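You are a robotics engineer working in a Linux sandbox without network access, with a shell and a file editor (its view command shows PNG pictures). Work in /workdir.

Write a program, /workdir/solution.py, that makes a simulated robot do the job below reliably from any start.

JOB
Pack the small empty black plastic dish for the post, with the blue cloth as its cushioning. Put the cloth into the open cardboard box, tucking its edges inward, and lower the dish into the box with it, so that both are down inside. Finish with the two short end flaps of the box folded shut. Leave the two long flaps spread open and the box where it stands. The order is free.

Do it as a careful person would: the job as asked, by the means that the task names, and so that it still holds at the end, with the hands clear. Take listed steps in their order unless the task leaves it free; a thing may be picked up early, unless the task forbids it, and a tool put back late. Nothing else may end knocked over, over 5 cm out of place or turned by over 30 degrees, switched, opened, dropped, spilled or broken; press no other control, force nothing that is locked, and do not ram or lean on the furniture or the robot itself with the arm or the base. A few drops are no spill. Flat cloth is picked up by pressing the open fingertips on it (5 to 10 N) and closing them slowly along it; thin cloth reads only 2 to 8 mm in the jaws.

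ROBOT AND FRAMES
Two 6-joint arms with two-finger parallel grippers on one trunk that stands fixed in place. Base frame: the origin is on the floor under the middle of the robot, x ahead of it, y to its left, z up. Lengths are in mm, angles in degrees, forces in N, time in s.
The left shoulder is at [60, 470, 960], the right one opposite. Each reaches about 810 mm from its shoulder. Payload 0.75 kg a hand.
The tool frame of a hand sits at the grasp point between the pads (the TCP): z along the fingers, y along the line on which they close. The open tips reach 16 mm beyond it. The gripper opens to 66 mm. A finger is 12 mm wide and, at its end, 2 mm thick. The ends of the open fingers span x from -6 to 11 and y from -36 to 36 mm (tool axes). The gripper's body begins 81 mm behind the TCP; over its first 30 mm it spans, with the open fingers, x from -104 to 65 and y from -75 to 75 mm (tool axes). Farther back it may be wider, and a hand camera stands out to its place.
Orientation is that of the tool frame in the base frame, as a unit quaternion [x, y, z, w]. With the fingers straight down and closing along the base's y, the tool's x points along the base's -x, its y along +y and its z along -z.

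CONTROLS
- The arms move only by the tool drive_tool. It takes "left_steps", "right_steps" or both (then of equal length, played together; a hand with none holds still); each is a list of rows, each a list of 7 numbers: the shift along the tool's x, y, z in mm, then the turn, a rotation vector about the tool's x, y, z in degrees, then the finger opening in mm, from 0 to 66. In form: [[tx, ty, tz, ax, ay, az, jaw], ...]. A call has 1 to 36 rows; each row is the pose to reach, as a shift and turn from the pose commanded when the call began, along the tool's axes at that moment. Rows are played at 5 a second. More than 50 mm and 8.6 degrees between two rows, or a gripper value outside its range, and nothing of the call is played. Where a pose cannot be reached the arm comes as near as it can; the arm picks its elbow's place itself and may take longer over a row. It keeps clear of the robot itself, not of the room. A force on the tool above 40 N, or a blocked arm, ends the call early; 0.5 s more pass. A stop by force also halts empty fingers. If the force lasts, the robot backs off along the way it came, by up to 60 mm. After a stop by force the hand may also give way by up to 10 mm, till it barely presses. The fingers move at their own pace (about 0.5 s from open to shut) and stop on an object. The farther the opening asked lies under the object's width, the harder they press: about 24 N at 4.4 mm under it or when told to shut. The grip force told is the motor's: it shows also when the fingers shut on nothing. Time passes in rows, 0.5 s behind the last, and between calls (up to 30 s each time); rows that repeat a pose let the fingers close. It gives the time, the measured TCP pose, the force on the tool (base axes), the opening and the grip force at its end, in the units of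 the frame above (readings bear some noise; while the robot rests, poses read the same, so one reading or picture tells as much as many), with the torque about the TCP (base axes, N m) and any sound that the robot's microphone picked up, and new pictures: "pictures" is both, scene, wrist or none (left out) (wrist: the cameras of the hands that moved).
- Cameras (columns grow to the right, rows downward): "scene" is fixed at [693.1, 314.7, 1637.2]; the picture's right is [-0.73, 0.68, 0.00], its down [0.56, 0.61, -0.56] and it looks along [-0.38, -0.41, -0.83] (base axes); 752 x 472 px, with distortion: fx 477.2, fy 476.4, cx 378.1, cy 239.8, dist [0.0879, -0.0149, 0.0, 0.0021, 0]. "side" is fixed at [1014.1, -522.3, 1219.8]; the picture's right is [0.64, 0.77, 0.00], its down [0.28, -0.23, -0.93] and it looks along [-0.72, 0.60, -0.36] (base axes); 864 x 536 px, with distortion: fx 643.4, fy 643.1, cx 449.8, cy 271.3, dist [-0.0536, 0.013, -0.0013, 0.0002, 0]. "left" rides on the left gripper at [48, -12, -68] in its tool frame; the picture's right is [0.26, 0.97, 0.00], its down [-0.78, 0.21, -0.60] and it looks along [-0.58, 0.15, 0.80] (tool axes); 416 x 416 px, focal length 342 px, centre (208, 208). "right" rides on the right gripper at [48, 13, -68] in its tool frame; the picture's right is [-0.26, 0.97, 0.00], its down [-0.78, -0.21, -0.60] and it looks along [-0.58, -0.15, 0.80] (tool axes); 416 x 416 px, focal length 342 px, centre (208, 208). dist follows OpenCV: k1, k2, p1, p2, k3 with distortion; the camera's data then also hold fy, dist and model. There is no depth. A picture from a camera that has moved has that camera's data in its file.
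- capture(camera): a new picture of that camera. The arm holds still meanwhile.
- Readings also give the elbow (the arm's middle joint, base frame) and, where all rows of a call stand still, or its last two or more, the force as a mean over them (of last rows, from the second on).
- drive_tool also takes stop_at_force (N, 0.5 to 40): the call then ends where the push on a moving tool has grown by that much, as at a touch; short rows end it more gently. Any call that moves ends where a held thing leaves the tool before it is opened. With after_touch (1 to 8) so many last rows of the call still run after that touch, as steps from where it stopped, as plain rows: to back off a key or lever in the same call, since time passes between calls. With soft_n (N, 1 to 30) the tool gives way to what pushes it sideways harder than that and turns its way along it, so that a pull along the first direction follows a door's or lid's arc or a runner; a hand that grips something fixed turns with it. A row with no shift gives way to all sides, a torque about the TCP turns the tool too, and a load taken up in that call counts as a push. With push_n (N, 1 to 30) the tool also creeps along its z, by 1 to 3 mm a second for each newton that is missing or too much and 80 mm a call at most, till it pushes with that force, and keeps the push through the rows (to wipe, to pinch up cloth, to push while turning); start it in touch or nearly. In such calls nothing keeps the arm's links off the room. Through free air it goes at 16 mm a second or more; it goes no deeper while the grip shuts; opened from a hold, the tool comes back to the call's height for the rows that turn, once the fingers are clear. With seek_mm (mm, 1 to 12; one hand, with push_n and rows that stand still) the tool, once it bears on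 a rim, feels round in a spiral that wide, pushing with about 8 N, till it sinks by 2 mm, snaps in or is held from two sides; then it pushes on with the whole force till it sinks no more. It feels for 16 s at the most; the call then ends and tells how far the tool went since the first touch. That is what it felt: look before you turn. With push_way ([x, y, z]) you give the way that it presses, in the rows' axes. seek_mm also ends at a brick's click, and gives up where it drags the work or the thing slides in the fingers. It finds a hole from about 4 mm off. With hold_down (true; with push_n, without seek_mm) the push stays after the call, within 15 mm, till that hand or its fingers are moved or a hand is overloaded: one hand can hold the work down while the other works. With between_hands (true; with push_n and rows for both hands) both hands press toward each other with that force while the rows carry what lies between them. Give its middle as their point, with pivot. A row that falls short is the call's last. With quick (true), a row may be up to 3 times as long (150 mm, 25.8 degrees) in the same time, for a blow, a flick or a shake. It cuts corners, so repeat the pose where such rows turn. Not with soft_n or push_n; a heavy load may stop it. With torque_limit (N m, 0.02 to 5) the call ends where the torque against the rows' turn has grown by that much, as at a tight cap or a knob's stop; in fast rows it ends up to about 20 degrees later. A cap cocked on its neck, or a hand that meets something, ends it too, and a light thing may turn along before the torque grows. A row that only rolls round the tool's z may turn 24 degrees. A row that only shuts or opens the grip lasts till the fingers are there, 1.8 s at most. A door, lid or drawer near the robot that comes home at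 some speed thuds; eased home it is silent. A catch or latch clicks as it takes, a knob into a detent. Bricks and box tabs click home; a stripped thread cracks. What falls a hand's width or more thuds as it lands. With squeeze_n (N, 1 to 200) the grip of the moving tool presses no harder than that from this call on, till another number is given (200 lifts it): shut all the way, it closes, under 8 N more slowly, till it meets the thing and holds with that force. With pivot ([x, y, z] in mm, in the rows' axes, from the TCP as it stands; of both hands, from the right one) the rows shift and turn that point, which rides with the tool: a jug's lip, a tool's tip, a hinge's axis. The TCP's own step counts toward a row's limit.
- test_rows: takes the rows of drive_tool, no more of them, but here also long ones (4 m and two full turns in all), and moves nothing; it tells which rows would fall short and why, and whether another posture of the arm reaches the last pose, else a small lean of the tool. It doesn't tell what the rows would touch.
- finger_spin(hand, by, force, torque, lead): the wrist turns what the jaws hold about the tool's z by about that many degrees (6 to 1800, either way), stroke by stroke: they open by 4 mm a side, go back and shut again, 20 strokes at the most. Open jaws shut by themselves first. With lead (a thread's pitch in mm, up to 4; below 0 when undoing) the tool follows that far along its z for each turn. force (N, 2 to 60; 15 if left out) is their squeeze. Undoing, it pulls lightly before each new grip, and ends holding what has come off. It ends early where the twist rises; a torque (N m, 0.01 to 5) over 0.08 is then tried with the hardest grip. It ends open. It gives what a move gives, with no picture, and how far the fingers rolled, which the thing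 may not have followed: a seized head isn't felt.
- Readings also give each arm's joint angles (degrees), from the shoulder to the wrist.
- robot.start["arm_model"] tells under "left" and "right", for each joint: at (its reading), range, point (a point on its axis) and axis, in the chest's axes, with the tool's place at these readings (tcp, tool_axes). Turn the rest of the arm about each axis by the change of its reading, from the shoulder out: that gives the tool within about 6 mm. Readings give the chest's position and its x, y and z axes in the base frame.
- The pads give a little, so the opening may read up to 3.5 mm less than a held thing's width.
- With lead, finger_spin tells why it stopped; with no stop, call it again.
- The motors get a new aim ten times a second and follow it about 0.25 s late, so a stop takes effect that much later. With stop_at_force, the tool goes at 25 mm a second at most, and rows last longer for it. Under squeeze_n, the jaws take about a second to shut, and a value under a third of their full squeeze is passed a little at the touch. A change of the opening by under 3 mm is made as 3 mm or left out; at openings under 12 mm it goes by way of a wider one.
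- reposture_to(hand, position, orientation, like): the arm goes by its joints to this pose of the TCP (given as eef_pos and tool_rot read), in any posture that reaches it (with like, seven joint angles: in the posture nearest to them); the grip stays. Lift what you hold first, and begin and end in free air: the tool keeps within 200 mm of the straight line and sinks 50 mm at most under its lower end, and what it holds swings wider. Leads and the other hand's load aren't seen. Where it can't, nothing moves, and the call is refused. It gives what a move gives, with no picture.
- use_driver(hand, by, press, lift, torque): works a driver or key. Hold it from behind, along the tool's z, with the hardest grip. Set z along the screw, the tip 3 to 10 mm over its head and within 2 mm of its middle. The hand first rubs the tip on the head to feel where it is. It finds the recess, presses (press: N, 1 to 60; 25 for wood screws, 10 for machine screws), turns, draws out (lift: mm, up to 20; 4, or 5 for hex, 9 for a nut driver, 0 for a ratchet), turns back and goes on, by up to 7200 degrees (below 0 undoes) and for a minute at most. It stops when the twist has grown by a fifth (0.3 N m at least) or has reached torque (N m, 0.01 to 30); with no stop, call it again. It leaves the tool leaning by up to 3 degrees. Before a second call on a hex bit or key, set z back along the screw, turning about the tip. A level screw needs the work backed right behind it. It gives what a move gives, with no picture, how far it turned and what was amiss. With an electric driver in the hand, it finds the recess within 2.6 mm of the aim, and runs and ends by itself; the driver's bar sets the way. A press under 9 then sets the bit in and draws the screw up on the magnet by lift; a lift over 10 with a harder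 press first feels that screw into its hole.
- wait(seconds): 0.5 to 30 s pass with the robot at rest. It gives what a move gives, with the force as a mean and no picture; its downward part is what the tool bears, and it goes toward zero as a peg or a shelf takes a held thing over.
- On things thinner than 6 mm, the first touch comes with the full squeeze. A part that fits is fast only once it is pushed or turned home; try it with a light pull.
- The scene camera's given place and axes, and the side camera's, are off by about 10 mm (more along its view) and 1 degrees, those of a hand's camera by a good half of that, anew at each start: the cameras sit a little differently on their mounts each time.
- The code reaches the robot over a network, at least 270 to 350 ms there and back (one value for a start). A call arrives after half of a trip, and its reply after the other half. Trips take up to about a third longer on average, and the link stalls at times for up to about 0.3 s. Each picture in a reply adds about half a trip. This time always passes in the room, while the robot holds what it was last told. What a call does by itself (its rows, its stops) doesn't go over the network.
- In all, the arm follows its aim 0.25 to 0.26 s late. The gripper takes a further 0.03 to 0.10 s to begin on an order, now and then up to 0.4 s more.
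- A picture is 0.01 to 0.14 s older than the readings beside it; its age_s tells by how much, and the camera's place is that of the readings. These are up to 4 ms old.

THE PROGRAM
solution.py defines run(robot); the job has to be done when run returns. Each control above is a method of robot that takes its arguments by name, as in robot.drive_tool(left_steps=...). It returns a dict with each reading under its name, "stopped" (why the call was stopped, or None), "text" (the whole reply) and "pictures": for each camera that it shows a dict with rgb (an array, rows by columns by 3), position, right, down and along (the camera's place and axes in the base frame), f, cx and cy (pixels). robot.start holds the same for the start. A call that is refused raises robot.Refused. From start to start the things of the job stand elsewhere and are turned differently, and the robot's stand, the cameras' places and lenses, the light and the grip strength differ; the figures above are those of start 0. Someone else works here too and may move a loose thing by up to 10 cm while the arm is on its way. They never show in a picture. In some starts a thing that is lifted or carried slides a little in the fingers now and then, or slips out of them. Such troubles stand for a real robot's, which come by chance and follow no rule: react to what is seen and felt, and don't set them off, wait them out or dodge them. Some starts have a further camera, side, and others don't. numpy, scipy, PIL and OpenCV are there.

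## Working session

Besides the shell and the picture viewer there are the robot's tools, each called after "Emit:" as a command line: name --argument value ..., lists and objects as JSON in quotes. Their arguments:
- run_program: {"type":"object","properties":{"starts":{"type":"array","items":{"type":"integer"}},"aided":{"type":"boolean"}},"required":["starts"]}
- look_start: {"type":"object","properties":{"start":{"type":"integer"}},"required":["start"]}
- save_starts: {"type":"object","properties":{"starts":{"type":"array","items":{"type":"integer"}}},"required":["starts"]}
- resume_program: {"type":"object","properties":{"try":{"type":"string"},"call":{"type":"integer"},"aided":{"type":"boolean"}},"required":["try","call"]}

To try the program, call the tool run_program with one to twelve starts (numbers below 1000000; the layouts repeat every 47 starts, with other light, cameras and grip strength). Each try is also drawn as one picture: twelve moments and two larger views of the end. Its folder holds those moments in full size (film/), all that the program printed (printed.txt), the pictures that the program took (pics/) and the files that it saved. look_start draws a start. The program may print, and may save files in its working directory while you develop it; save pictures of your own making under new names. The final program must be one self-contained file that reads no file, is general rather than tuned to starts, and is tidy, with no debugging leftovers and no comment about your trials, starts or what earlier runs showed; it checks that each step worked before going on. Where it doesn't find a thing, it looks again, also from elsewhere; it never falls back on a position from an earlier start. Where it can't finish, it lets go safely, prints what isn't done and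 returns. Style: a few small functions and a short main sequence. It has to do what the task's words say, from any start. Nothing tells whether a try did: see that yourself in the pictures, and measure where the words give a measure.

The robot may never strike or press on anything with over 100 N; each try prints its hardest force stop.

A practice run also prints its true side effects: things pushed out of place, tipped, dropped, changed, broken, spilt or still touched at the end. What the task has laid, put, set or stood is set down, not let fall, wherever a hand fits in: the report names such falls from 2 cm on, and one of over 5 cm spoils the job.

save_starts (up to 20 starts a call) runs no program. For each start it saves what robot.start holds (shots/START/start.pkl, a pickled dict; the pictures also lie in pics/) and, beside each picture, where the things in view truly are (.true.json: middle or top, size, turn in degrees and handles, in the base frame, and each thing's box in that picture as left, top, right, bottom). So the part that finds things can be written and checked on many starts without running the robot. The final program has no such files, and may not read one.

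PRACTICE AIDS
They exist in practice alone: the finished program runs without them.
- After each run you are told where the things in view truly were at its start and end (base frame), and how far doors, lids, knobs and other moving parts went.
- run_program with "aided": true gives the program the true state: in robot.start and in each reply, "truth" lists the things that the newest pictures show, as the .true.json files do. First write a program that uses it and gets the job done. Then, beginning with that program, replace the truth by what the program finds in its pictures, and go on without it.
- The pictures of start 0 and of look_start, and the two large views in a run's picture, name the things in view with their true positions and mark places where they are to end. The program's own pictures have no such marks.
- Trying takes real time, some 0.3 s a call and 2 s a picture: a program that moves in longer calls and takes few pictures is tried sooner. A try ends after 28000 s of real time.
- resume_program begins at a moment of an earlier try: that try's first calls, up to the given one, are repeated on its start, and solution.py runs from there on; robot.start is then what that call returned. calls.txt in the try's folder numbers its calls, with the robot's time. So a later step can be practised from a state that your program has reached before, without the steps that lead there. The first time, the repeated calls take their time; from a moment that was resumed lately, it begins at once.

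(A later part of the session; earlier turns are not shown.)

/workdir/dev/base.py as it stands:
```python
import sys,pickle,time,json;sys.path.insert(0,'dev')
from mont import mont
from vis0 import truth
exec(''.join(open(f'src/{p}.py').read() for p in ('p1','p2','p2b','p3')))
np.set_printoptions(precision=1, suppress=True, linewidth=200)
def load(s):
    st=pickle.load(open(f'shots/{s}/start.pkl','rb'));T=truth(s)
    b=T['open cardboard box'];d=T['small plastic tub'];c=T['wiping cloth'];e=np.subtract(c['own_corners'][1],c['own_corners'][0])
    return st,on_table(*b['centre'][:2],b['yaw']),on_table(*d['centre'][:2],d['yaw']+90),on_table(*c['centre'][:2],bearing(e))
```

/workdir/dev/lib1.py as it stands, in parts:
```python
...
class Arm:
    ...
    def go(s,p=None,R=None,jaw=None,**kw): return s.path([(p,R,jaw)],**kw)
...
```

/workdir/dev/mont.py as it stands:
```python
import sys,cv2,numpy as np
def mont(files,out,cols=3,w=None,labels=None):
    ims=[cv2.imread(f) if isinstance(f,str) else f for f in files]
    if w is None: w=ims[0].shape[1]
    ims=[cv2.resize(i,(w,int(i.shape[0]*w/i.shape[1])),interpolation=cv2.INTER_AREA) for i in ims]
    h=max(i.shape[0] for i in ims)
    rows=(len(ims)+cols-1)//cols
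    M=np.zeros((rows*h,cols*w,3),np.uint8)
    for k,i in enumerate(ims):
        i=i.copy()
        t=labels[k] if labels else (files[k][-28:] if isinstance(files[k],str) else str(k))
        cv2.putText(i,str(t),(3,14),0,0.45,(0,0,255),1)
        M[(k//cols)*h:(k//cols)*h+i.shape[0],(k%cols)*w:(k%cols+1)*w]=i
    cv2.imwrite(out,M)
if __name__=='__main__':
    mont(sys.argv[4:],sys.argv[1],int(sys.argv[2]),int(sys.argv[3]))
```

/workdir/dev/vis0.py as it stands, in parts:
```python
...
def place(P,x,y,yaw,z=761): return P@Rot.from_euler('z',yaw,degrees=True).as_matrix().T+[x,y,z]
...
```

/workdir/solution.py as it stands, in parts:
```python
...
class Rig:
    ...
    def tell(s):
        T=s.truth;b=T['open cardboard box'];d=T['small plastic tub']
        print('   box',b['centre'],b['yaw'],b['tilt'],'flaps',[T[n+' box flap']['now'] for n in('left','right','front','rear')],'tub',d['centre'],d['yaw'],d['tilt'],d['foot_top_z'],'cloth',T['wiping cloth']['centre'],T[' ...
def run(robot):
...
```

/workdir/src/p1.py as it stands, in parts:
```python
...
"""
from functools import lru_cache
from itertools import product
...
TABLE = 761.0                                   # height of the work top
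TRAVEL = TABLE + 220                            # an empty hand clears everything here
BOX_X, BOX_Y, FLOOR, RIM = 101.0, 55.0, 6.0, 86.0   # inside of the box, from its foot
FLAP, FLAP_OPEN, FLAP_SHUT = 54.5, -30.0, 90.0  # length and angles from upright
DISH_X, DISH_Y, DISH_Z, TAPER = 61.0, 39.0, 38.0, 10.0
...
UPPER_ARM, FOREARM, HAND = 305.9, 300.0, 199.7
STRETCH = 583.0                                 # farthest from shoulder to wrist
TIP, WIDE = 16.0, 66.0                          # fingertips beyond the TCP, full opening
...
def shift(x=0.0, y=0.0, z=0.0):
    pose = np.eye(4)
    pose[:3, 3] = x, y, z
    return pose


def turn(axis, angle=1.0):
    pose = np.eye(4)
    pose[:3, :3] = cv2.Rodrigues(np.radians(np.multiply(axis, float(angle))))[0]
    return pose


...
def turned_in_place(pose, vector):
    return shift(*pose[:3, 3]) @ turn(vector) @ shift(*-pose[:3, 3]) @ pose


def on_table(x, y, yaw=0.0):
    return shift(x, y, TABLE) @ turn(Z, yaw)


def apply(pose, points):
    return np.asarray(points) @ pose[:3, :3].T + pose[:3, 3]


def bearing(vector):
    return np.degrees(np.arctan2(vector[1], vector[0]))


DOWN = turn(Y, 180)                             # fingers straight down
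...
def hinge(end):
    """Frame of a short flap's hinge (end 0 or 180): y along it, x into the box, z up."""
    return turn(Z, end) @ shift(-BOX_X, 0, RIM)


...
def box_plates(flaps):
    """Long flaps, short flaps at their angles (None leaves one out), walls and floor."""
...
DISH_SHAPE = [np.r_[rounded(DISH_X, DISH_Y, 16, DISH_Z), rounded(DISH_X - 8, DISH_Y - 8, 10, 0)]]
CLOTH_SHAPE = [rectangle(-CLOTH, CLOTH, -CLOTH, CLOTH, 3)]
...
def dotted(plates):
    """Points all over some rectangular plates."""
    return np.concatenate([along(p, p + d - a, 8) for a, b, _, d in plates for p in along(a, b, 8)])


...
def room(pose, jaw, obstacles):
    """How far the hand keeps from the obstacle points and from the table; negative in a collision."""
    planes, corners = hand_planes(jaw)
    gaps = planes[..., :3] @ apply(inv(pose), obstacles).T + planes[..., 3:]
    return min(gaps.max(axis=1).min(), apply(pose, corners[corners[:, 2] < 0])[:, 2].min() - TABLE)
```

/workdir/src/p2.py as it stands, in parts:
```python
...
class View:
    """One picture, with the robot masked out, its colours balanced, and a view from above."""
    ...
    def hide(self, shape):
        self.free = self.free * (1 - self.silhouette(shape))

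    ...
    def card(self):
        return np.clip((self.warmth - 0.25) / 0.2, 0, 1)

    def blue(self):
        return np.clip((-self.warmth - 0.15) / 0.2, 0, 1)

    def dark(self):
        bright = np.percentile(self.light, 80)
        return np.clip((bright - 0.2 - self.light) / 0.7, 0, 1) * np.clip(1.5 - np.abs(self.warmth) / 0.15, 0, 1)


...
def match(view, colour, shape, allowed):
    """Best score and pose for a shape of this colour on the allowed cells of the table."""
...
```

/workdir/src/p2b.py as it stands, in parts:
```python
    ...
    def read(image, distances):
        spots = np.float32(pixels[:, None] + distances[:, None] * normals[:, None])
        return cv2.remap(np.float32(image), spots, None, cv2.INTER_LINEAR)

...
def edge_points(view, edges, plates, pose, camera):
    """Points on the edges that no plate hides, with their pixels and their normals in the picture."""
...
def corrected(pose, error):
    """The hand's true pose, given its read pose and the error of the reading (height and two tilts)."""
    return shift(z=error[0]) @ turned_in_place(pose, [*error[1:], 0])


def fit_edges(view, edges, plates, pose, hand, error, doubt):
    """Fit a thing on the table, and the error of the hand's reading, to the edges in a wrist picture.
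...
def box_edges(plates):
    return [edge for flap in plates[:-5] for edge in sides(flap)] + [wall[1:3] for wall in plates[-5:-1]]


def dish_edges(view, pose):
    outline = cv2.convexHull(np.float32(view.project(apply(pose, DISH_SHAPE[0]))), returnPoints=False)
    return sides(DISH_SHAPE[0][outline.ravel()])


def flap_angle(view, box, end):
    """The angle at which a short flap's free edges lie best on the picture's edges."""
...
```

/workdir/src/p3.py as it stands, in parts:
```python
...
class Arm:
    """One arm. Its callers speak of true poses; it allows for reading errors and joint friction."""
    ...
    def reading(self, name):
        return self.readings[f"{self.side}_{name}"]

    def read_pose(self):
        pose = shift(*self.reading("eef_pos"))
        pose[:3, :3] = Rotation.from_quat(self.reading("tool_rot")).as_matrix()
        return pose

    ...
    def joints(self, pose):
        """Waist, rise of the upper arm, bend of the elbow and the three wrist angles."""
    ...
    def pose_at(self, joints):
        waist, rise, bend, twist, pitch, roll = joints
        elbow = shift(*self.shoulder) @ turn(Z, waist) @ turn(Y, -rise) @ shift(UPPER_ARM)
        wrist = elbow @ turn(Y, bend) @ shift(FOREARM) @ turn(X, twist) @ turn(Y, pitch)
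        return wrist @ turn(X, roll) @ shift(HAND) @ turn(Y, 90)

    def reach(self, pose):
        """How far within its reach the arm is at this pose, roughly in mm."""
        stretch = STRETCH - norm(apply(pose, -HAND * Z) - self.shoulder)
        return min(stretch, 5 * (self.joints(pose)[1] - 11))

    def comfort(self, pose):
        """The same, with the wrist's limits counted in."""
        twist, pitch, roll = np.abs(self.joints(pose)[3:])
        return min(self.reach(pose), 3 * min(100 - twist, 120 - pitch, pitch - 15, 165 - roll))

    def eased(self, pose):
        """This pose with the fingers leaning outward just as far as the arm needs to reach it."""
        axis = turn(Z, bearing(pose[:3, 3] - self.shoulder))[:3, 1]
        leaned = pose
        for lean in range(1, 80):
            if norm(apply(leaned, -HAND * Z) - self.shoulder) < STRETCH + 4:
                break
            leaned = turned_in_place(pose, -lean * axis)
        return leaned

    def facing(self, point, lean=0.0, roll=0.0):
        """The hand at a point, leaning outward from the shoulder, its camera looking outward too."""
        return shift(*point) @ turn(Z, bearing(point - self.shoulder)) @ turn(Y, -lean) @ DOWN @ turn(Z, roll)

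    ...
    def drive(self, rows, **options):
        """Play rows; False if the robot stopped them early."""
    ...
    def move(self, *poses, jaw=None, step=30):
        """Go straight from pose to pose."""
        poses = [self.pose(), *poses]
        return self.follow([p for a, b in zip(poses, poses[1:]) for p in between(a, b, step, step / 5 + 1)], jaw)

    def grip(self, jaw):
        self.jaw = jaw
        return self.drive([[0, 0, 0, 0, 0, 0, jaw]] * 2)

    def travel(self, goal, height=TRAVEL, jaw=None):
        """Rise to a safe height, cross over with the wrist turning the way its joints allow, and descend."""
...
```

```bash
cd /workdir && python3 - <<'E'
s=open('src/p3.py').read()
a=s.index("        axis = turn(Z, bearing(pose[:3, 3] - self.shoulder))[:3, 1]");b=s.index("    def facing(")
s=s[:a]+'''        outward = turn(Z, bearing(pose[:3, 3] - self.shoulder))[:3, :3]
        span, back = ((vector @ outward)[::2] for vector in (pose[:3, 3] - self.shoulder, -HAND * pose[:3, 2]))
        cosine = ((STRETCH + 4) ** 2 - span @ span - HAND ** 2) / (2 * norm(span) * norm(back))
        lean = np.degrees(np.arccos(np.clip(cosine, -1, 1))) + bearing(span) - bearing(back) % 360
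        return turned_in_place(pose, -max(lean, 0) * outward[:, 1])

'''+s[b:]
s=s.replace('''    def facing(self, point, lean=0.0, roll=0.0):''','''    def facing(self, point, lean=0.0):''').replace(" @ DOWN @ turn(Z, roll)"," @ DOWN")
s+='''

# Planning

def plan(ways, freedoms):
    """The best of several ways to do a step, as (cost, arm, poses).

    A way is (arm, function). The function takes some numbers, each best at zero and about 1 for a
    tolerable deviation, and gives named stations: (pose, opening, obstacle points).
    """
    def faults(numbers, arm, way):
        stations = way(*numbers).values()
        cramped = [12 - room(*station) for station in stations]
        strained = [-arm.comfort(pose) for pose, _, _ in stations]
        return np.r_[numbers, np.maximum(cramped, 0) / 3, np.maximum(strained, 0) / 2]

    results = []
    for arm, way in sorted(ways, key=lambda option: norm(faults(np.zeros(freedoms), *option)))[:12]:
        fit = least_squares(faults, np.zeros(freedoms), args=(arm, way), ftol=0.01, max_nfev=25)
        results.append((fit.cost, arm, {name: station[0] for name, station in way(*fit.x).items()}))
    return min(results, key=lambda result: result[0])
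'''
open('src/p3.py','w').write(s)
E
cat > src/p4.py <<'E'


# Finding the things

class Unfinished(Exception):
    """A step of the job cannot be done."""


class Bench:
    """The two arms, and where the things were last seen."""

    SIGHT = {"box": (RIM, 330), "dish": (DISH_Z, 260), "cloth": (0, 460)}   # height and distance of a look

    def __init__(self, robot):
        readings = dict(robot.start)
        self.robot, self.arms = robot, [Arm(robot, side, readings) for side in ("left", "right")]
        self.flaps = {0: FLAP_OPEN, 180: FLAP_OPEN}
        self.places = {}

    def view(self, arm=None):
        """A new picture from this arm's hand, or from the scene camera."""
        camera = arm.side if arm else "scene"
        view = View(self.robot.capture(camera=camera)["pictures"][camera], [p for a in self.arms for p in a.shape()])
        if arm:
            view.pose = corrected(arm.read_pose(), arm.error) @ inv(arm.read_pose()) @ view.pose
        return view

    def obstacles(self, without=None):
        flaps = {end: angle for end, angle in self.flaps.items() if end != without}
        return apply(self.places["box"], dotted(box_plates(flaps)))

    def park(self, arm):
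        rest = arm.facing(arm.shoulder + (220, -60 * arm.sign, 130))
        if norm((arm.pose() - rest)[:3, 3]) > 30:
            arm.travel(rest)

    def make_way(self, arm):
        self.park(next(other for other in self.arms if other is not arm))

    def spot(self, view, name, within=None):
        """The thing's pose in this picture, or None. With within, only that near its last place."""
        allowed = np.min([norm((GRID - arm.shoulder)[..., :2], axis=2) for arm in self.arms], axis=0) < 830
        if within:
            allowed = np.clip(1 - 0.08 * norm(GRID - self.places[name][:3, 3], axis=2) / within, 0, 1)
            allowed *= allowed > 0.92
        if name != "box":
            view.hide(apply(self.places["box"], box_plates(self.flaps)))
        colour, shape = {"box": (view.card(), box_plates(self.flaps)), "dish": (view.dark(), DISH_SHAPE),
                         "cloth": (view.blue(), CLOTH_SHAPE)}[name]
        score, pose = match(view, colour, shape, allowed)
        if name in self.places and pose[:, 0] @ self.places[name][:, 0] < 0:
            pose = pose @ turn(Z, 180)
        return pose if score > 0.55 else None

    def look_at(self, arm, point, distance):
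        """Point the hand's camera at a place from the shoulder's side, and take a picture."""
        sight = shift(0.44 * distance - 48, -0.07 * distance * arm.sign, 68 - 0.89 * distance)
        poses = [arm.facing(point, lean) @ sight for lean in range(0, 60, 2)]
        self.make_way(arm)
        arm.travel(next((pose for pose in poses if arm.comfort(pose) > 0), poses[-1]), TRAVEL - 30, WIDE)
        return self.view(arm)

    def search(self, name):
        """Find a thing anywhere: in the scene picture, else by looking over the table with both hands."""
        def views():
            yield self.view()
            for arm in self.arms:
                self.park(arm)
            yield self.view()
            for angle, arm in product((30, 55, 5, -20), self.arms):
                point = apply(on_table(*arm.shoulder[:2], -angle * arm.sign), 540 * X)
                yield self.look_at(arm, point, 500)

        for view in views():
            pose = self.spot(view, name)
            if pose is not None:
                self.places[name] = pose
                return
        raise Unfinished(f"the {name} was not found")

    def inspect(self, arm, name):
        """Measure a thing's pose from close by with this arm's camera, and return the picture."""
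        height, distance = self.SIGHT[name]
        for attempt in range(5):
            expected = self.places[name][:3, 3]
            view = self.look_at(arm, expected + height * Z, distance + 15 * attempt)
            pose = self.spot(view, name, within=180)
            if pose is None:
                self.search(name)
                continue
            self.places[name] = pose
            if norm(pose[:3, 3] - expected) < 60 and (name == "cloth" or self.refine(arm, view, name)):
                return view
        raise Unfinished(f"the {name} could not be measured")

    def refine(self, arm, view, name):
        pose, plates = self.places[name], box_plates(self.flaps) if name == "box" else []
        edges, doubt = (box_edges(plates), (10, 3, 3)) if name == "box" else (dish_edges(view, pose), (2, 0.5, 0.5))
        pose, error, share = fit_edges(view, edges, plates, pose, arm.read_pose(), arm.error, doubt)
        if share > 0.5:
            self.places[name], arm.error = pose, error
        return share > 0.5

    def nearest_arm(self, *names):
        return min(self.arms, key=lambda arm: max(arm.distance(self.places[name][:3, 3]) for name in names))
E
cat > src/p5.py <<'E'


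# The cloth

def cloth_ways(bench, arm):
    """Pinch the cloth near its middle, and lay it along the box with its ridge lengthwise."""
    box, middle, obstacles = bench.places["box"], bench.places["cloth"][:3, 3], bench.obstacles()

    def way(flip, x, y, lean, pitch, tilt):
        pinch = arm.facing(middle + (15 * x, 15 * y, 3), 25 * lean) @ shift(z=-TIP)
        laid = box @ turn(Z, flip) @ shift(z=RIM - 25) @ turn([20 * tilt, 20 * pitch, 0]) @ DOWN
        return {"pinch": (pinch, WIDE, obstacles), "laid": (laid, 20, obstacles)}

    return [(arm, partial(way, flip)) for flip in (0, 180)]


def pinch_cloth(arm, pinch):
    """Press the open fingertips on the cloth and close them slowly along it."""
    arm.move(shift(z=8) @ pinch)
    press = {"push_n": 7, "push_way": (pinch[:3, :3].T @ -Z).tolist()}
    arm.jaw = 0.0
    arm.drive([[0, 0, 0, 0, 0, 0, jaw] for jaw in [WIDE] * 10 + list(np.linspace(62, 0, 16)) + [0, 0]], **press)


def lay_cloth(bench, arm, laid, hang):
    """Draw the hanging edges over the rim into the box, then lay the cloth down and let go."""
    box = bench.places["box"]

    def at(x, y, z):
        return shift(*apply(box, (x, y, z)) - laid[:3, 3]) @ laid

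    gather = RIM + hang - 40
    return (arm.travel(at(0, 0, RIM + hang + 35), TABLE + RIM + hang + 60)
            and arm.move(at(0, 0, gather), step=20)
            and arm.move(at(0, 70, gather), at(0, -70, gather), at(0, 0, gather), step=20)
            and arm.move(at(0, 0, RIM + 60), step=20)
            and arm.move(laid, step=15)
            and arm.grip(20) and arm.move(shift(z=110) @ laid))


def pack_cloth(bench):
    bench.search("cloth")
    arm = bench.nearest_arm("cloth", "box")
    bench.inspect(arm, "box")
    bench.inspect(arm, "cloth")
    _, _, poses = plan(cloth_ways(bench, arm), 5)
    arm.travel(shift(z=70) @ poses["pinch"])
    pinch_cloth(arm, poses["pinch"])
    hang = norm(apply(bench.places["cloth"], CLOTH_SHAPE[0]) - apply(poses["pinch"], TIP * Z), axis=1).max()
    lay_cloth(bench, arm, poses["laid"], hang)
    bench.inspect(arm, "box")


# The dish

def dish_ways(bench, arms):
    """Pinch one of the dish's walls so that the same hand can also set it down in the box."""
    box, dish, obstacles = bench.places["box"], bench.places["dish"], bench.obstacles()

    def way(arm, wall, flip, yaw, lean, tilt, x, y, pitch, roll, skew):
        rim = turn(Z, wall) @ shift((DISH_Y if wall % 180 else DISH_X) - 3.5, 0, DISH_Z - 5)
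        hand = turn(X, 15 * lean) @ DOWN @ turn(Z, flip)
        pinch = dish @ rim @ turn(Y, TAPER + 8 * tilt) @ hand
        seat = box @ shift(15 * x, 5 * y, FLOOR + 18) @ turn([7 * roll, 7 * pitch, 4 * skew]) @ turn(Z, yaw)
        seated = seat @ rim @ turn(Y, TAPER) @ hand
        return {"above": (arm.eased(pinch @ shift(z=-60)), 36, obstacles), "pinch": (pinch, 36, obstacles),
                "over": (arm.eased(shift(z=45) @ seated), 4, obstacles), "seated": (seated, 14, obstacles)}

    return [(choice[0], partial(way, *choice)) for choice in product(arms, (0, 90, 180, 270), (90, -90), (0, 180))]


def pack_dish(bench):
    bench.search("dish")
    _, arm, _ = plan(dish_ways(bench, bench.arms), 7)
    bench.inspect(arm, "box")
    bench.inspect(arm, "dish")
    _, _, poses = plan(dish_ways(bench, [arm]), 7)
    arm.travel(poses["above"], TRAVEL - 30)
    arm.move(poses["pinch"], jaw=36, step=15)
    arm.grip(0)
    arm.move(shift(z=50) @ poses["pinch"], step=15)
    arm.travel(shift(z=130) @ poses["seated"], TRAVEL - 20)
    arm.move(poses["seated"], step=12)
    arm.grip(14)
    arm.move(poses["seated"] @ shift(z=-35), step=12)
    arm.move(shift(z=100) @ arm.pose())
    bench.inspect(arm, "box")


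# The flaps

def on_flap(frame, angle, radius, side, hand):
    """The fingertips at a radius along the flap, pointing at its hinge; side is toward its outer face."""
    return frame @ turn(Y, angle) @ shift(-side, 0, radius) @ hand @ shift(z=-TIP)


def flap_ways(bench, arms, end):
    """Pinch the flap and turn it well past upright, since a mere push would slide the light box."""
    frame, obstacles = bench.places["box"] @ hinge(end), bench.obstacles(without=end)

    def way(arm, flip, lean, first, last, y):
        at, hand = frame @ shift(y=12 * y), turn(X, 15 * lean) @ DOWN @ turn(Z, flip)
        start, stop = 12 * first, 42 + 5 * last
        return {"above": (arm.eased(on_flap(at, start, 70, 12, hand)), 60, obstacles),
                "astride": (on_flap(at, start, 16, 12, hand), 60, obstacles),
                "pinched": (on_flap(at, start, 16, 0, hand), 0, obstacles),
                "halfway": (on_flap(at, (start + stop) / 2, 16, 0, hand), 0, obstacles),
                "turned": (on_flap(at, stop, 16, 0, hand), 0, obstacles),
                "drawn": (arm.eased(on_flap(at, stop, 75, 6, hand)), 20, obstacles),
                "pressed": (at @ shift(34, 0, 1) @ turn(Y, start) @ hand @ shift(z=-TIP), 0, obstacles)}

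    return [(choice[0], partial(way, *choice)) for choice in product(arms, (90, -90))]


def fold_flap(bench, end):
    _, arm, _ = plan(flap_ways(bench, bench.arms, end), 4)
    bench.inspect(arm, "box")
    _, _, poses = plan(flap_ways(bench, [arm], end), 4)
    arm.travel(poses["above"], jaw=60)
    arm.move(poses["astride"], step=15)
    arm.move(poses["pinched"], jaw=0, step=2)
    arm.move(poses["halfway"], poses["turned"], step=20)
    arm.grip(20)
    arm.move(poses["drawn"], step=15)
    frame = bench.places["box"] @ hinge(end)
    def at(u, w):
        return shift(*frame[:3, :3] @ (u - 34, 0, w - 1)) @ poses["pressed"]
    arm.move(at(20, 75), jaw=0)
    arm.move(at(20, 30), at(30, 16), at(34, -1), step=10)
    arm.move(at(34, 70))
    bench.flaps[end] = FLAP_SHUT
    bench.inspect(arm, "box")


def run(robot):
    bench = Bench(robot)
    bench.search("box")
    pack_cloth(bench)
    pack_dish(bench)
    for end in bench.flaps:
        fold_flap(bench, end)
    for arm in bench.arms:
        bench.park(arm)
E
sed -i 's/from functools import lru_cache/from functools import lru_cache, partial/' src/p1.py
sed -i "s/('p1','p2','p2b','p3')/('p1','p2','p2b','p3','p4','p5')/" dev/base.py
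cat > dev/t4.py <<'E'
exec(open('dev/base.py').read())
class R: pass
def desc(r,obs):
    c,arm,P=r
    return '%5.1f %s '%(c,arm.side[0])+' '.join('%s %d/%d/%d'%(k[:4],room(p,14,obs),arm.comfort(p),np.degrees(np.arccos(-p[2,2]))) for k,p in P.items() if k in('pinch','laid','seated','astride','turned'))
for s in range(int(sys.argv[1]),int(sys.argv[2])):
    st,B,D,C=load(s);t0=time.time();r=R();r.start=st;b=Bench(r);b.places=dict(box=B,dish=D,cloth=C)
    c=plan(cloth_ways(b,b.nearest_arm('cloth','box')),5)
    print(s,'C',desc(c,b.obstacles()),'off %d'%norm((apply(c[2]['pinch'],TIP*Z)-C[:3,3])[:2]),'| D',desc(plan(dish_ways(b,b.arms),7),b.obstacles()),*['| F '+desc(plan(flap_ways(b,b.arms,e),4),b.obstacles(e)) for e in (0,180)],'%.0fs'%(time.time()-t0))
E
export OMP_NUM_THREADS=1 OPENBLAS_NUM_THREADS=1; (python3 dev/t4.py 0 24 > /tmp/a.txt 2>&1 & python3 dev/t4.py 24 47 > /tmp/b.txt 2>&1; wait); cat /tmp/a.txt /tmp/b.txt
```

```text
0 C   0.0 r pinc 44/0/1 laid 17/81/0 off 0 | D   1.6 l pinc 69/2/10 seat 11/6/6 | F   2.6 l astr 12/0/16 turn 12/46/44 | F   2.2 l astr 13/18/9 turn 13/0/42 4s
1 C   1.4 r pinc 17/0/40 laid 17/17/0 off 5 | D   1.0 l pinc 53/0/9 seat 11/57/0 | F   1.5 r astr 12/0/21 turn 12/16/43 | F   1.6 l astr 12/0/22 turn 12/16/43 4s
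2 C   0.2 r pinc 38/0/14 laid 17/5/0 off 1 | D   2.5 l pinc 36/7/10 seat 9/6/4 | F   0.8 l astr 14/3/17 turn 14/23/43 | F   2.6 l astr 12/0/15 turn 12/59/43 2s
3 C   0.0 r pinc 35/24/0 laid 17/23/0 off 0 | D   1.0 l pinc 14/6/10 seat 10/6/0 | F   2.0 r astr 16/1/0 turn 16/21/41 | F   2.0 r astr 16/4/0 turn 16/20/41 4s
4 C   0.0 r pinc 34/24/0 laid 17/47/0 off 0 | D   5.9 l pinc 63/31/17 seat 7/0/19 | F   2.2 r astr 14/0/8 turn 14/23/42 | F   2.0 r astr 16/108/0 turn 16/28/41 2s
5 C   0.0 r pinc 27/0/1 laid 17/67/0 off 0 | D   3.6 l pinc 67/31/11 seat 11/0/8 | F   2.0 r astr 16/135/0 turn 16/13/41 | F   0.6 r astr 14/2/12 turn 14/6/42 4s
6 C   0.0 r pinc 35/0/5 laid 17/29/0 off 0 | D   3.6 l pinc 10/0/27 seat 10/1/25 | F   1.3 r astr 13/0/19 turn 13/14/42 | F   2.2 l astr 12/6/28 turn 11/22/46 2s
7 C   0.0 r pinc 36/0/1 laid 17/34/0 off 0 | D   3.2 l pinc 61/56/10 seat 11/0/3 | F   1.5 r astr 15/0/21 turn 15/12/42 | F   2.6 l astr 12/0/16 turn 12/46/44 4s
8 C   0.0 r pinc 58/0/1 laid 17/49/0 off 0 | D   2.1 l pinc 11/98/19 seat 10/35/16 | F   2.1 r astr 15/137/1 turn 15/0/40 | F   1.1 r astr 15/0/17 turn 15/5/42 2s
9 C   0.0 r pinc 27/0/5 laid 17/53/0 off 0 | D   3.9 l pinc 33/0/12 seat 10/0/10 | F   2.0 r astr 16/96/0 turn 15/8/41 | F   2.5 r astr 13/0/12 turn 13/24/42 3s
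10 C   0.0 r pinc 63/0/1 laid 17/9/0 off 0 | D   2.4 l pinc 25/7/10 seat 9/24/3 | F   2.1 l astr 14/0/6 turn 14/46/42 | F   1.9 l astr 13/5/25 turn 13/53/44 2s
11 C   0.0 r pinc 50/0/1 laid 17/32/0 off 0 | D   1.0 l pinc 71/41/10 seat 11/6/0 | F   1.0 l astr 14/3/18 turn 14/29/43 | F   2.5 l astr 12/0/14 turn 12/57/43 3s
12 C 181.7 l pinc 35/-38/23 laid 17/37/0 off 2 | D   1.0 l pinc 71/108/10 seat 10/92/0 | F   0.9 l astr 13/0/16 turn 13/15/42 | F   2.0 l astr 15/127/2 turn 15/0/41 2s
13 C   0.0 r pinc 60/0/5 laid 17/12/0 off 0 | D   4.2 l pinc 60/0/23 seat 10/5/15 | F   2.1 r astr 13/0/25 turn 13/16/42 | F   3.0 r astr 13/124/18 turn 13/0/42 4s
14 C  10.9 l pinc 1/-1/49 laid 14/0/4 off 35 | D   1.1 l pinc 50/83/10 seat 11/6/2 | F   2.8 l astr 12/0/17 turn 12/59/44 | F   0.8 l astr 13/3/17 turn 13/21/43 2s
15 C   0.1 r pinc 51/0/10 laid 17/48/0 off 1 | D  16.3 l pinc 57/0/26 seat 9/0/22 | F   1.1 r astr 15/0/17 turn 15/6/42 | F   2.0 r astr 15/137/2 turn 15/0/40 4s
16 C   0.0 r pinc 29/0/1 laid 20/0/1 off 0 | D   2.3 l pinc 11/0/17 seat 10/0/11 | F   2.5 l astr 12/0/14 turn 12/35/43 | F   3.3 r astr 14/0/30 turn 14/30/42 2s
17 C   0.0 r pinc 35/0/1 laid 17/43/0 off 0 | D   1.2 l pinc 70/58/10 seat 10/6/3 | F   1.2 r astr 15/0/18 turn 15/8/42 | F   1.6 l astr 12/4/24 turn 11/54/45 4s
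18 C   0.0 r pinc 36/0/1 laid 17/103/0 off 0 | D   8.9 l pinc 32/0/13 seat 7/0/11 | F   2.1 r astr 14/0/7 turn 14/0/42 | F   0.1 r astr 15/123/2 turn 15/40/39 2s
19 C   0.0 r pinc 18/0/1 laid 17/87/0 off 0 | D   3.6 l pinc 56/24/11 seat 11/0/8 | F   0.0 r astr 15/121/1 turn 15/41/41 | F   2.1 r astr 15/0/5 turn 15/22/42 5s
20 C   0.0 r pinc 55/0/1 laid 17/84/0 off 0 | D   1.3 l pinc 68/0/13 seat 11/15/3 | F   2.3 r astr 15/0/9 turn 15/0/41 | F   2.0 l astr 13/2/23 turn 13/0/41 2s
21 C   0.0 r pinc 60/24/0 laid 17/115/0 off 0 | D   5.7 r pinc 8/-1/22 seat 8/0/12 | F   0.0 r astr 16/118/0 turn 15/62/41 | F   0.0 r astr 16/34/0 turn 16/15/41 4s
22 C   0.3 r pinc 51/0/18 laid 21/0/1 off 1 | D   3.8 l pinc 11/50/26 seat 9/1/27 | F   2.4 l astr 12/0/12 turn 12/33/43 | F   3.3 l astr 11/19/33 turn 9/68/50 2s
23 C   0.0 r pinc 51/24/0 laid 17/120/0 off 0 | D   5.2 l pinc 66/30/14 seat 9/0/15 | F   0.0 r astr 16/123/0 turn 16/50/41 | F   2.0 r astr 15/8/0 turn 15/22/42 4s
24 C 200.0 l pinc 0/-37/23 laid 21/-9/5 off 2 | D   1.0 l pinc 54/88/10 seat 10/8/0 | F   2.8 l astr 13/0/30 turn 12/17/46 | F   3.2 l astr 13/102/22 turn 13/0/44 4s
25 C   0.2 r pinc 30/0/14 laid 17/52/0 off 1 | D   3.3 l pinc 60/75/10 seat 11/0/4 | F   2.0 r astr 16/140/0 turn 16/2/41 | F   0.8 r astr 14/0/15 turn 14/11/42 5s
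26 C   0.0 r pinc 19/0/5 laid 17/11/0 off 0 | D   8.3 l pinc 59/0/22 seat 4/0/21 | F   2.0 r astr 15/0/3 turn 15/6/42 | F   0.0 r astr 15/123/1 turn 15/40/41 2s
27 C   0.0 r pinc 34/0/5 laid 17/32/0 off 0 | D   1.0 l pinc 16/35/10 seat 10/6/0 | F   0.0 r astr 16/17/0 turn 15/26/41 | F   2.0 r astr 16/5/0 turn 15/32/41 4s
28 C   0.0 r pinc 53/24/0 laid 17/110/0 off 0 | D   5.4 r pinc 6/2/21 seat 10/81/8 | F   0.0 r astr 16/114/0 turn 16/61/41 | F   0.2 r astr 15/39/3 turn 15/0/44 2s
29 C   0.2 r pinc 27/0/14 laid 18/0/0 off 1 | D   1.7 l pinc 66/0/13 seat 9/6/8 | F   2.4 l astr 12/0/12 turn 12/28/43 | F   3.1 r astr 14/0/29 turn 14/27/42 4s
30 C   0.0 r pinc 50/0/1 laid 17/7/0 off 0 | D   1.0 l pinc 58/39/10 seat 11/6/1 | F   2.6 r astr 14/0/27 turn 14/24/42 | F   2.2 l astr 13/0/9 turn 13/38/42 2s
31 C   0.0 r pinc 36/0/5 laid 17/23/0 off 0 | D   4.7 l pinc 17/0/22 seat 10/0/23 | F   1.9 r astr 15/0/23 turn 15/15/42 | F   2.9 l astr 12/0/31 turn 11/39/45 4s
32 C   0.0 r pinc 55/48/0 laid 17/124/0 off 0 | D   3.0 r pinc 13/0/24 seat 9/93/16 | F   0.0 r astr 16/120/0 turn 16/44/41 | F   2.0 r astr 15/3/2 turn 15/0/41 2s
33 C   0.2 r pinc 54/0/14 laid 17/36/0 off 1 | D   2.4 l pinc 52/77/10 seat 10/21/3 | F   2.1 l astr 14/0/6 turn 14/43/42 | F   1.3 r astr 14/0/19 turn 14/10/42 3s
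34 C   0.0 r pinc 29/0/1 laid 17/90/0 off 0 | D   4.3 l pinc 32/0/19 seat 6/5/1 | F   0.0 r astr 16/105/0 turn 16/41/41 | F   2.1 r astr 15/0/4 turn 15/30/42 2s
35 C   0.0 r pinc 54/0/5 laid 18/0/0 off 0 | D   3.0 l pinc 11/74/25 seat 10/6/19 | F   2.8 l astr 12/0/18 turn 12/41/44 | F   2.3 l astr 12/13/11 turn 12/0/43 3s
36 C   0.0 r pinc 19/0/1 laid 17/43/0 off 0 | D   3.9 l pinc 55/0/13 seat 10/0/10 | F   1.2 r astr 14/0/18 turn 14/8/42 | F   2.1 r astr 15/136/5 turn 15/0/40 2s
37 C   0.3 r pinc 21/0/18 laid 22/0/6 off 1 | D   2.8 l pinc 52/0/20 seat 10/34/19 | F   2.5 l astr 13/0/29 turn 12/2/46 | F   3.1 l astr 13/56/21 turn 13/0/45 4s
38 C 181.7 l pinc 22/-38/23 laid 17/42/0 off 2 | D   1.0 l pinc 26/32/10 seat 11/11/0 | F   2.0 l astr 16/68/0 turn 16/18/42 | F   2.1 l astr 14/0/5 turn 14/81/42 2s
39 C   0.0 r pinc 52/24/0 laid 17/23/0 off 0 | D   3.9 l pinc 21/77/15 seat 11/0/15 | F   2.1 r astr 15/0/4 turn 15/12/42 | F   0.0 r astr 15/124/1 turn 15/40/41 3s
40 C   0.0 r pinc 39/24/0 laid 17/123/0 off 0 | D  20.2 l pinc 64/0/18 seat -5/16/19 | F   0.0 r astr 16/93/0 turn 16/61/41 | F   0.0 r astr 16/20/0 turn 16/40/41 2s
41 C   0.0 l pinc 32/41/0 laid 17/87/0 off 0 | D   1.0 l pinc 71/66/10 seat 11/92/0 | F   0.0 l astr 16/121/0 turn 15/150/42 | F   0.0 l astr 16/125/0 turn 16/135/42 4s
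42 C   0.0 r pinc 44/0/5 laid 17/19/0 off 0 | D   3.6 l pinc 11/34/13 seat 11/0/8 | F   2.3 r astr 14/125/11 turn 14/0/41 | F   1.5 r astr 12/0/21 turn 12/15/43 2s
43 C   0.3 r pinc 17/0/18 laid 23/0/4 off 1 | D   4.8 l pinc 38/54/19 seat 9/0/22 | F   4.1 l astr 11/0/26 turn 10/24/45 | F   3.9 r astr 15/0/33 turn 15/38/42 5s
44 C   0.0 r pinc 64/24/0 laid 17/108/0 off 0 | D   3.7 l pinc 11/0/14 seat 10/0/7 | F   2.2 r astr 15/0/7 turn 15/0/43 | F   0.1 r astr 15/122/1 turn 15/40/40 2s
45 C   0.0 l pinc 46/7/0 laid 17/104/0 off 0 | D   1.0 l pinc 37/48/10 seat 11/91/0 | F   0.0 l astr 16/112/0 turn 16/69/41 | F   0.0 l astr 15/58/2 turn 15/0/42 5s
46 C   0.0 r pinc 58/0/1 laid 17/17/0 off 0 | D   1.0 l pinc 41/39/10 seat 11/21/0 | F   0.9 l astr 14/3/17 turn 14/35/43 | F   0.8 l astr 13/13/17 turn 12/9/46 2s
```

```bash
cd /workdir && python3 - <<'E'
s=open('src/p3.py').read()
a=s.index("    def reach(self");b=s.index("    def eased(")
s=s[:a]+'''    def strain(self, pose):
        """By how much this pose passes each of the arm's limits, roughly in mm."""
        wrist = apply(pose, -HAND * Z) - self.shoulder
        excess = max(norm(wrist) - STRETCH, 0)
        _, rise, _, twist, pitch, roll = self.joints(shift(*-excess * wrist / norm(wrist)) @ pose)
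        angles = 11 - rise, abs(twist) - 100, pitch - 120, 15 - pitch, abs(roll) - 165
        return np.r_[excess, 4 * np.maximum(angles, 0)]

'''+s[b:]
s=s.replace('''        strained = [-arm.comfort(pose) for pose, _, _ in stations]
        return np.r_[numbers, np.maximum(cramped, 0) / 3, np.maximum(strained, 0) / 2]''','''        strained = np.concatenate([arm.strain(pose) for pose, _, _ in stations])
        return np.r_[numbers, np.maximum(cramped, 0) / 3, strained / 3]''')
open('src/p3.py','w').write(s)
s=open('src/p4.py').read()
s=s.replace("if arm.comfort(pose) > 0","if not arm.strain(pose).any()")
open('src/p4.py','w').write(s)
s=open('dev/t4.py').read()
s=s.replace("arm.comfort(p)","arm.strain(p).max()")
open('dev/t4.py','w').write(s)
E
export OMP_NUM_THREADS=1 OPENBLAS_NUM_THREADS=1; (python3 dev/t4.py 0 24 > /tmp/a.txt 2>&1 & python3 dev/t4.py 24 47 > /tmp/b.txt 2>&1; wait); cat /tmp/a.txt /tmp/b.txt | awk '$3>1 || $13>4.5'
cat > dev/debug.py <<'E'


# ---- development hooks ----
import time as _time, pickle as _pickle, sys as _sys, traceback as _tb
np.set_printoptions(precision=1, suppress=True, linewidth=200)
_T, _t0, _n, _LOG, _J = {}, _time.time(), [0], [], []
_SNAP = globals().get("_SNAP", ())
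def _take(rep):
    for t in rep.get("truth") or []: _T[t["name"]] = t
def _tell():
    if "open cardboard box" not in _T: return
    b, d, c = _T["open cardboard box"], _T.get("small plastic tub"), _T.get("wiping cloth")
    B = inv(on_table(*b["centre"][:2], b["yaw"]))
    print("      TRUE box", b["centre"], b["yaw"], b["tilt"], "flaps", [_T[n + " box flap"]["now"] for n in ("left", "right", "front", "rear")],
          d and ("dish", d["centre"], str(apply(B, d["centre"])), (d["yaw"] - b["yaw"]) % 180 - 90, d["tilt"], d["foot_top_z"]),
          c and ("cloth", str(apply(B, c["centre"])), c["top_z"], str(apply(B, c["own_corners"]).round().astype(int).tolist())))
class _Spy:
    def __init__(s, robot): s.r, s.start, s.Refused = robot, robot.start, robot.Refused; _take(robot.start)
    def __getattr__(s, name):
        def call(**kw):
            rep = getattr(s.r, name)(**kw); _take(rep); _n[0] += 1
            if rep.get("stopped") or "push_n" in kw: print("   TEXT", rep["text"][:420].replace("\n", " / "))
            return rep
        return call
def _where():
    f = _sys._getframe(2); names = []
    while f:
        if f.f_code.co_name not in ("follow", "run", "_run", "<module>", "make_way") and f.f_globals is globals() and not f.f_code.co_name.startswith("_"): names.append(f.f_code.co_name)
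        f = f.f_back
    return names
_drive = Arm.drive
def _drive2(s, rows, **kw):
    aim, cmd = s.pose_at(s.aim), s.command
    ok = _drive(s, rows, **kw); w = _where(); r = s.read_pose()
    _J.append((s.side, w, s.joints(cmd), s.joints(r), s.joints(aim), s.lead.copy()))
    print(f"#{_n[0]} {s.side[0]} {'<'.join(w[:2])} t={s.readings['t']:.0f}/{_time.time()-_t0:.0f} at={aim[:3,3].round()} err={r[:3,3]-aim[:3,3]} F={np.round(s.reading('force'))} jaw={s.reading('opening')}/{s.reading('grasp_force')}", "" if ok else "STOP " + str(s.readings["stopped"]))
    if set(w[:2]) & set(_SNAP):
        s.robot.capture(camera="side" if "side" in s.robot.start["pictures"] else "scene"); _tell()
    return ok
Arm.drive = _drive2
_view = Bench.view
def _view2(s, arm=None):
    v = _view(s, arm); v.tag = f"{_n[0]:03d}_{arm.side if arm else 'scene'}"; return v
Bench.view = _view2
_vinit = View.__init__
def _vinit2(s, pic, shape): _vinit(s, pic, shape); s.pic, s.shape0 = pic, shape
View.__init__ = _vinit2
_match = match
def match(view, colour, shape, allowed, *a):
    sc, p = _match(view, colour, shape, allowed, *a); print(f"   match {view.tag} {len(shape)}x{len(shape[0])} score={sc:.2f} at={p[:2,3]} yaw={bearing(p[:,0]):.0f}"); return sc, p
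_fit = fit_edges
def fit_edges(view, edges, plates, pose, hand, error, doubt):
    _LOG.append(dict(tag=view.tag, pic=view.pic, shape=view.shape0, hand=hand, error=error, pose=pose, box=len(plates) > 0, truth=dict(_T)))
    p, e, sh = _fit(view, edges, plates, pose, hand, error, doubt)
    _LOG[-1].update(fit=p, cam=view.pose)
    print(f"   fit {view.tag} at={p[:2,3]} yaw={bearing(p[:,0]):.1f} error={e} share={sh:.2f}", [flap_angle(view, p, end) for end in (0, 180)] if len(plates) else ""); _tell()
    im = cv2.resize(view.pic["rgb"][..., ::-1], None, fx=1.5, fy=1.5)
    for u in edge_points(view, edges, plates, p, view.pose)[1]: cv2.circle(im, tuple(np.int32((u + .5) * 1.5)), 1, (0, 0, 255), -1)
    cv2.imwrite(f"fit_{view.tag}.png", im)
    return p, e, sh
_plan = plan
def plan(ways, n):
    r = _plan(ways, n); print("   plan cost %.1f %s" % (r[0], r[1].side), {k: "%s %d" % (p[:3, 3].round(), np.degrees(np.arccos(-p[2, 2]))) for k, p in r[2].items() if k in ("pinch", "laid", "seated", "astride", "turned")}); return r
_run = run
def run(robot):
    try: _run(_Spy(robot))
    except Exception: _tb.print_exc(file=_sys.stdout)
    finally: _pickle.dump((_LOG, _J), open("log.pkl", "wb"))
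E
cat > dev/build.sh <<'E'
#!/bin/bash
# usage: build.sh [extra files...]
cd /workdir && cat src/p1.py src/p2.py src/p2b.py src/p3.py src/p4.py src/p5.py "$@" > solution.py && python3 -m py_compile solution.py && wc -l solution.py
E
chmod +x dev/build.sh; rm src/p3a.py; echo '_SNAP=("lay_cloth","pack_dish")' > /tmp/x.py; dev/build.sh /tmp/x.py dev/debug.py
```

```text
1 C   1.4 r pinc 17/0/40 laid 17/0/0 off 5 | D   1.0 l pinc 53/0/9 seat 11/0/0 | F   1.3 l astr 14/0/12 turn 14/0/42 | F   1.2 r astr 12/0/11 turn 12/0/41 4s
4 C   0.0 r pinc 34/0/0 laid 17/0/0 off 0 | D   4.9 l pinc 62/0/18 seat 7/1/19 | F   1.1 r astr 14/0/8 turn 14/0/42 | F   0.9 r astr 16/0/0 turn 16/0/41 2s
14 C  10.3 l pinc 3/4/48 laid 14/0/4 off 35 | D   1.1 l pinc 50/0/10 seat 11/0/2 | F   1.6 l astr 12/0/17 turn 12/0/44 | F   1.1 l astr 13/0/9 turn 13/0/42 2s
15 C   0.1 r pinc 51/0/10 laid 17/0/0 off 1 | D   5.8 l pinc 60/0/16 seat 5/1/20 | F   1.0 r astr 15/0/17 turn 15/0/42 | F   0.9 r astr 15/0/1 turn 15/0/40 4s
18 C   0.0 r pinc 36/0/1 laid 17/0/0 off 0 | D   6.6 l pinc 32/0/13 seat 7/1/11 | F   1.0 r astr 14/0/7 turn 14/0/42 | F   0.1 r astr 15/0/2 turn 15/0/39 2s
21 C   0.0 r pinc 60/0/0 laid 17/0/0 off 0 | D   5.3 r pinc 8/1/22 seat 8/0/10 | F   0.0 r astr 16/0/0 turn 15/0/41 | F   0.0 r astr 16/0/0 turn 16/0/41 3s
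24 C   1.9 l pinc 10/0/40 laid 20/0/8 off 13 | D   1.0 l pinc 54/0/10 seat 10/0/0 | F   2.8 l astr 13/0/30 turn 12/0/46 | F   2.1 l astr 13/0/22 turn 13/0/44 4s
26 C   0.0 r pinc 19/0/5 laid 17/0/0 off 0 | D   6.8 l pinc 59/1/22 seat 5/1/21 | F   0.9 r astr 15/0/3 turn 15/0/42 | F   0.0 r astr 15/0/1 turn 15/0/41 2s
28 C   0.0 r pinc 53/0/0 laid 17/0/0 off 0 | D   5.6 r pinc 6/3/17 seat 9/0/2 | F   0.0 r astr 16/0/0 turn 16/0/41 | F   0.0 r astr 15/0/3 turn 15/0/41 2s
802 solution.py
```

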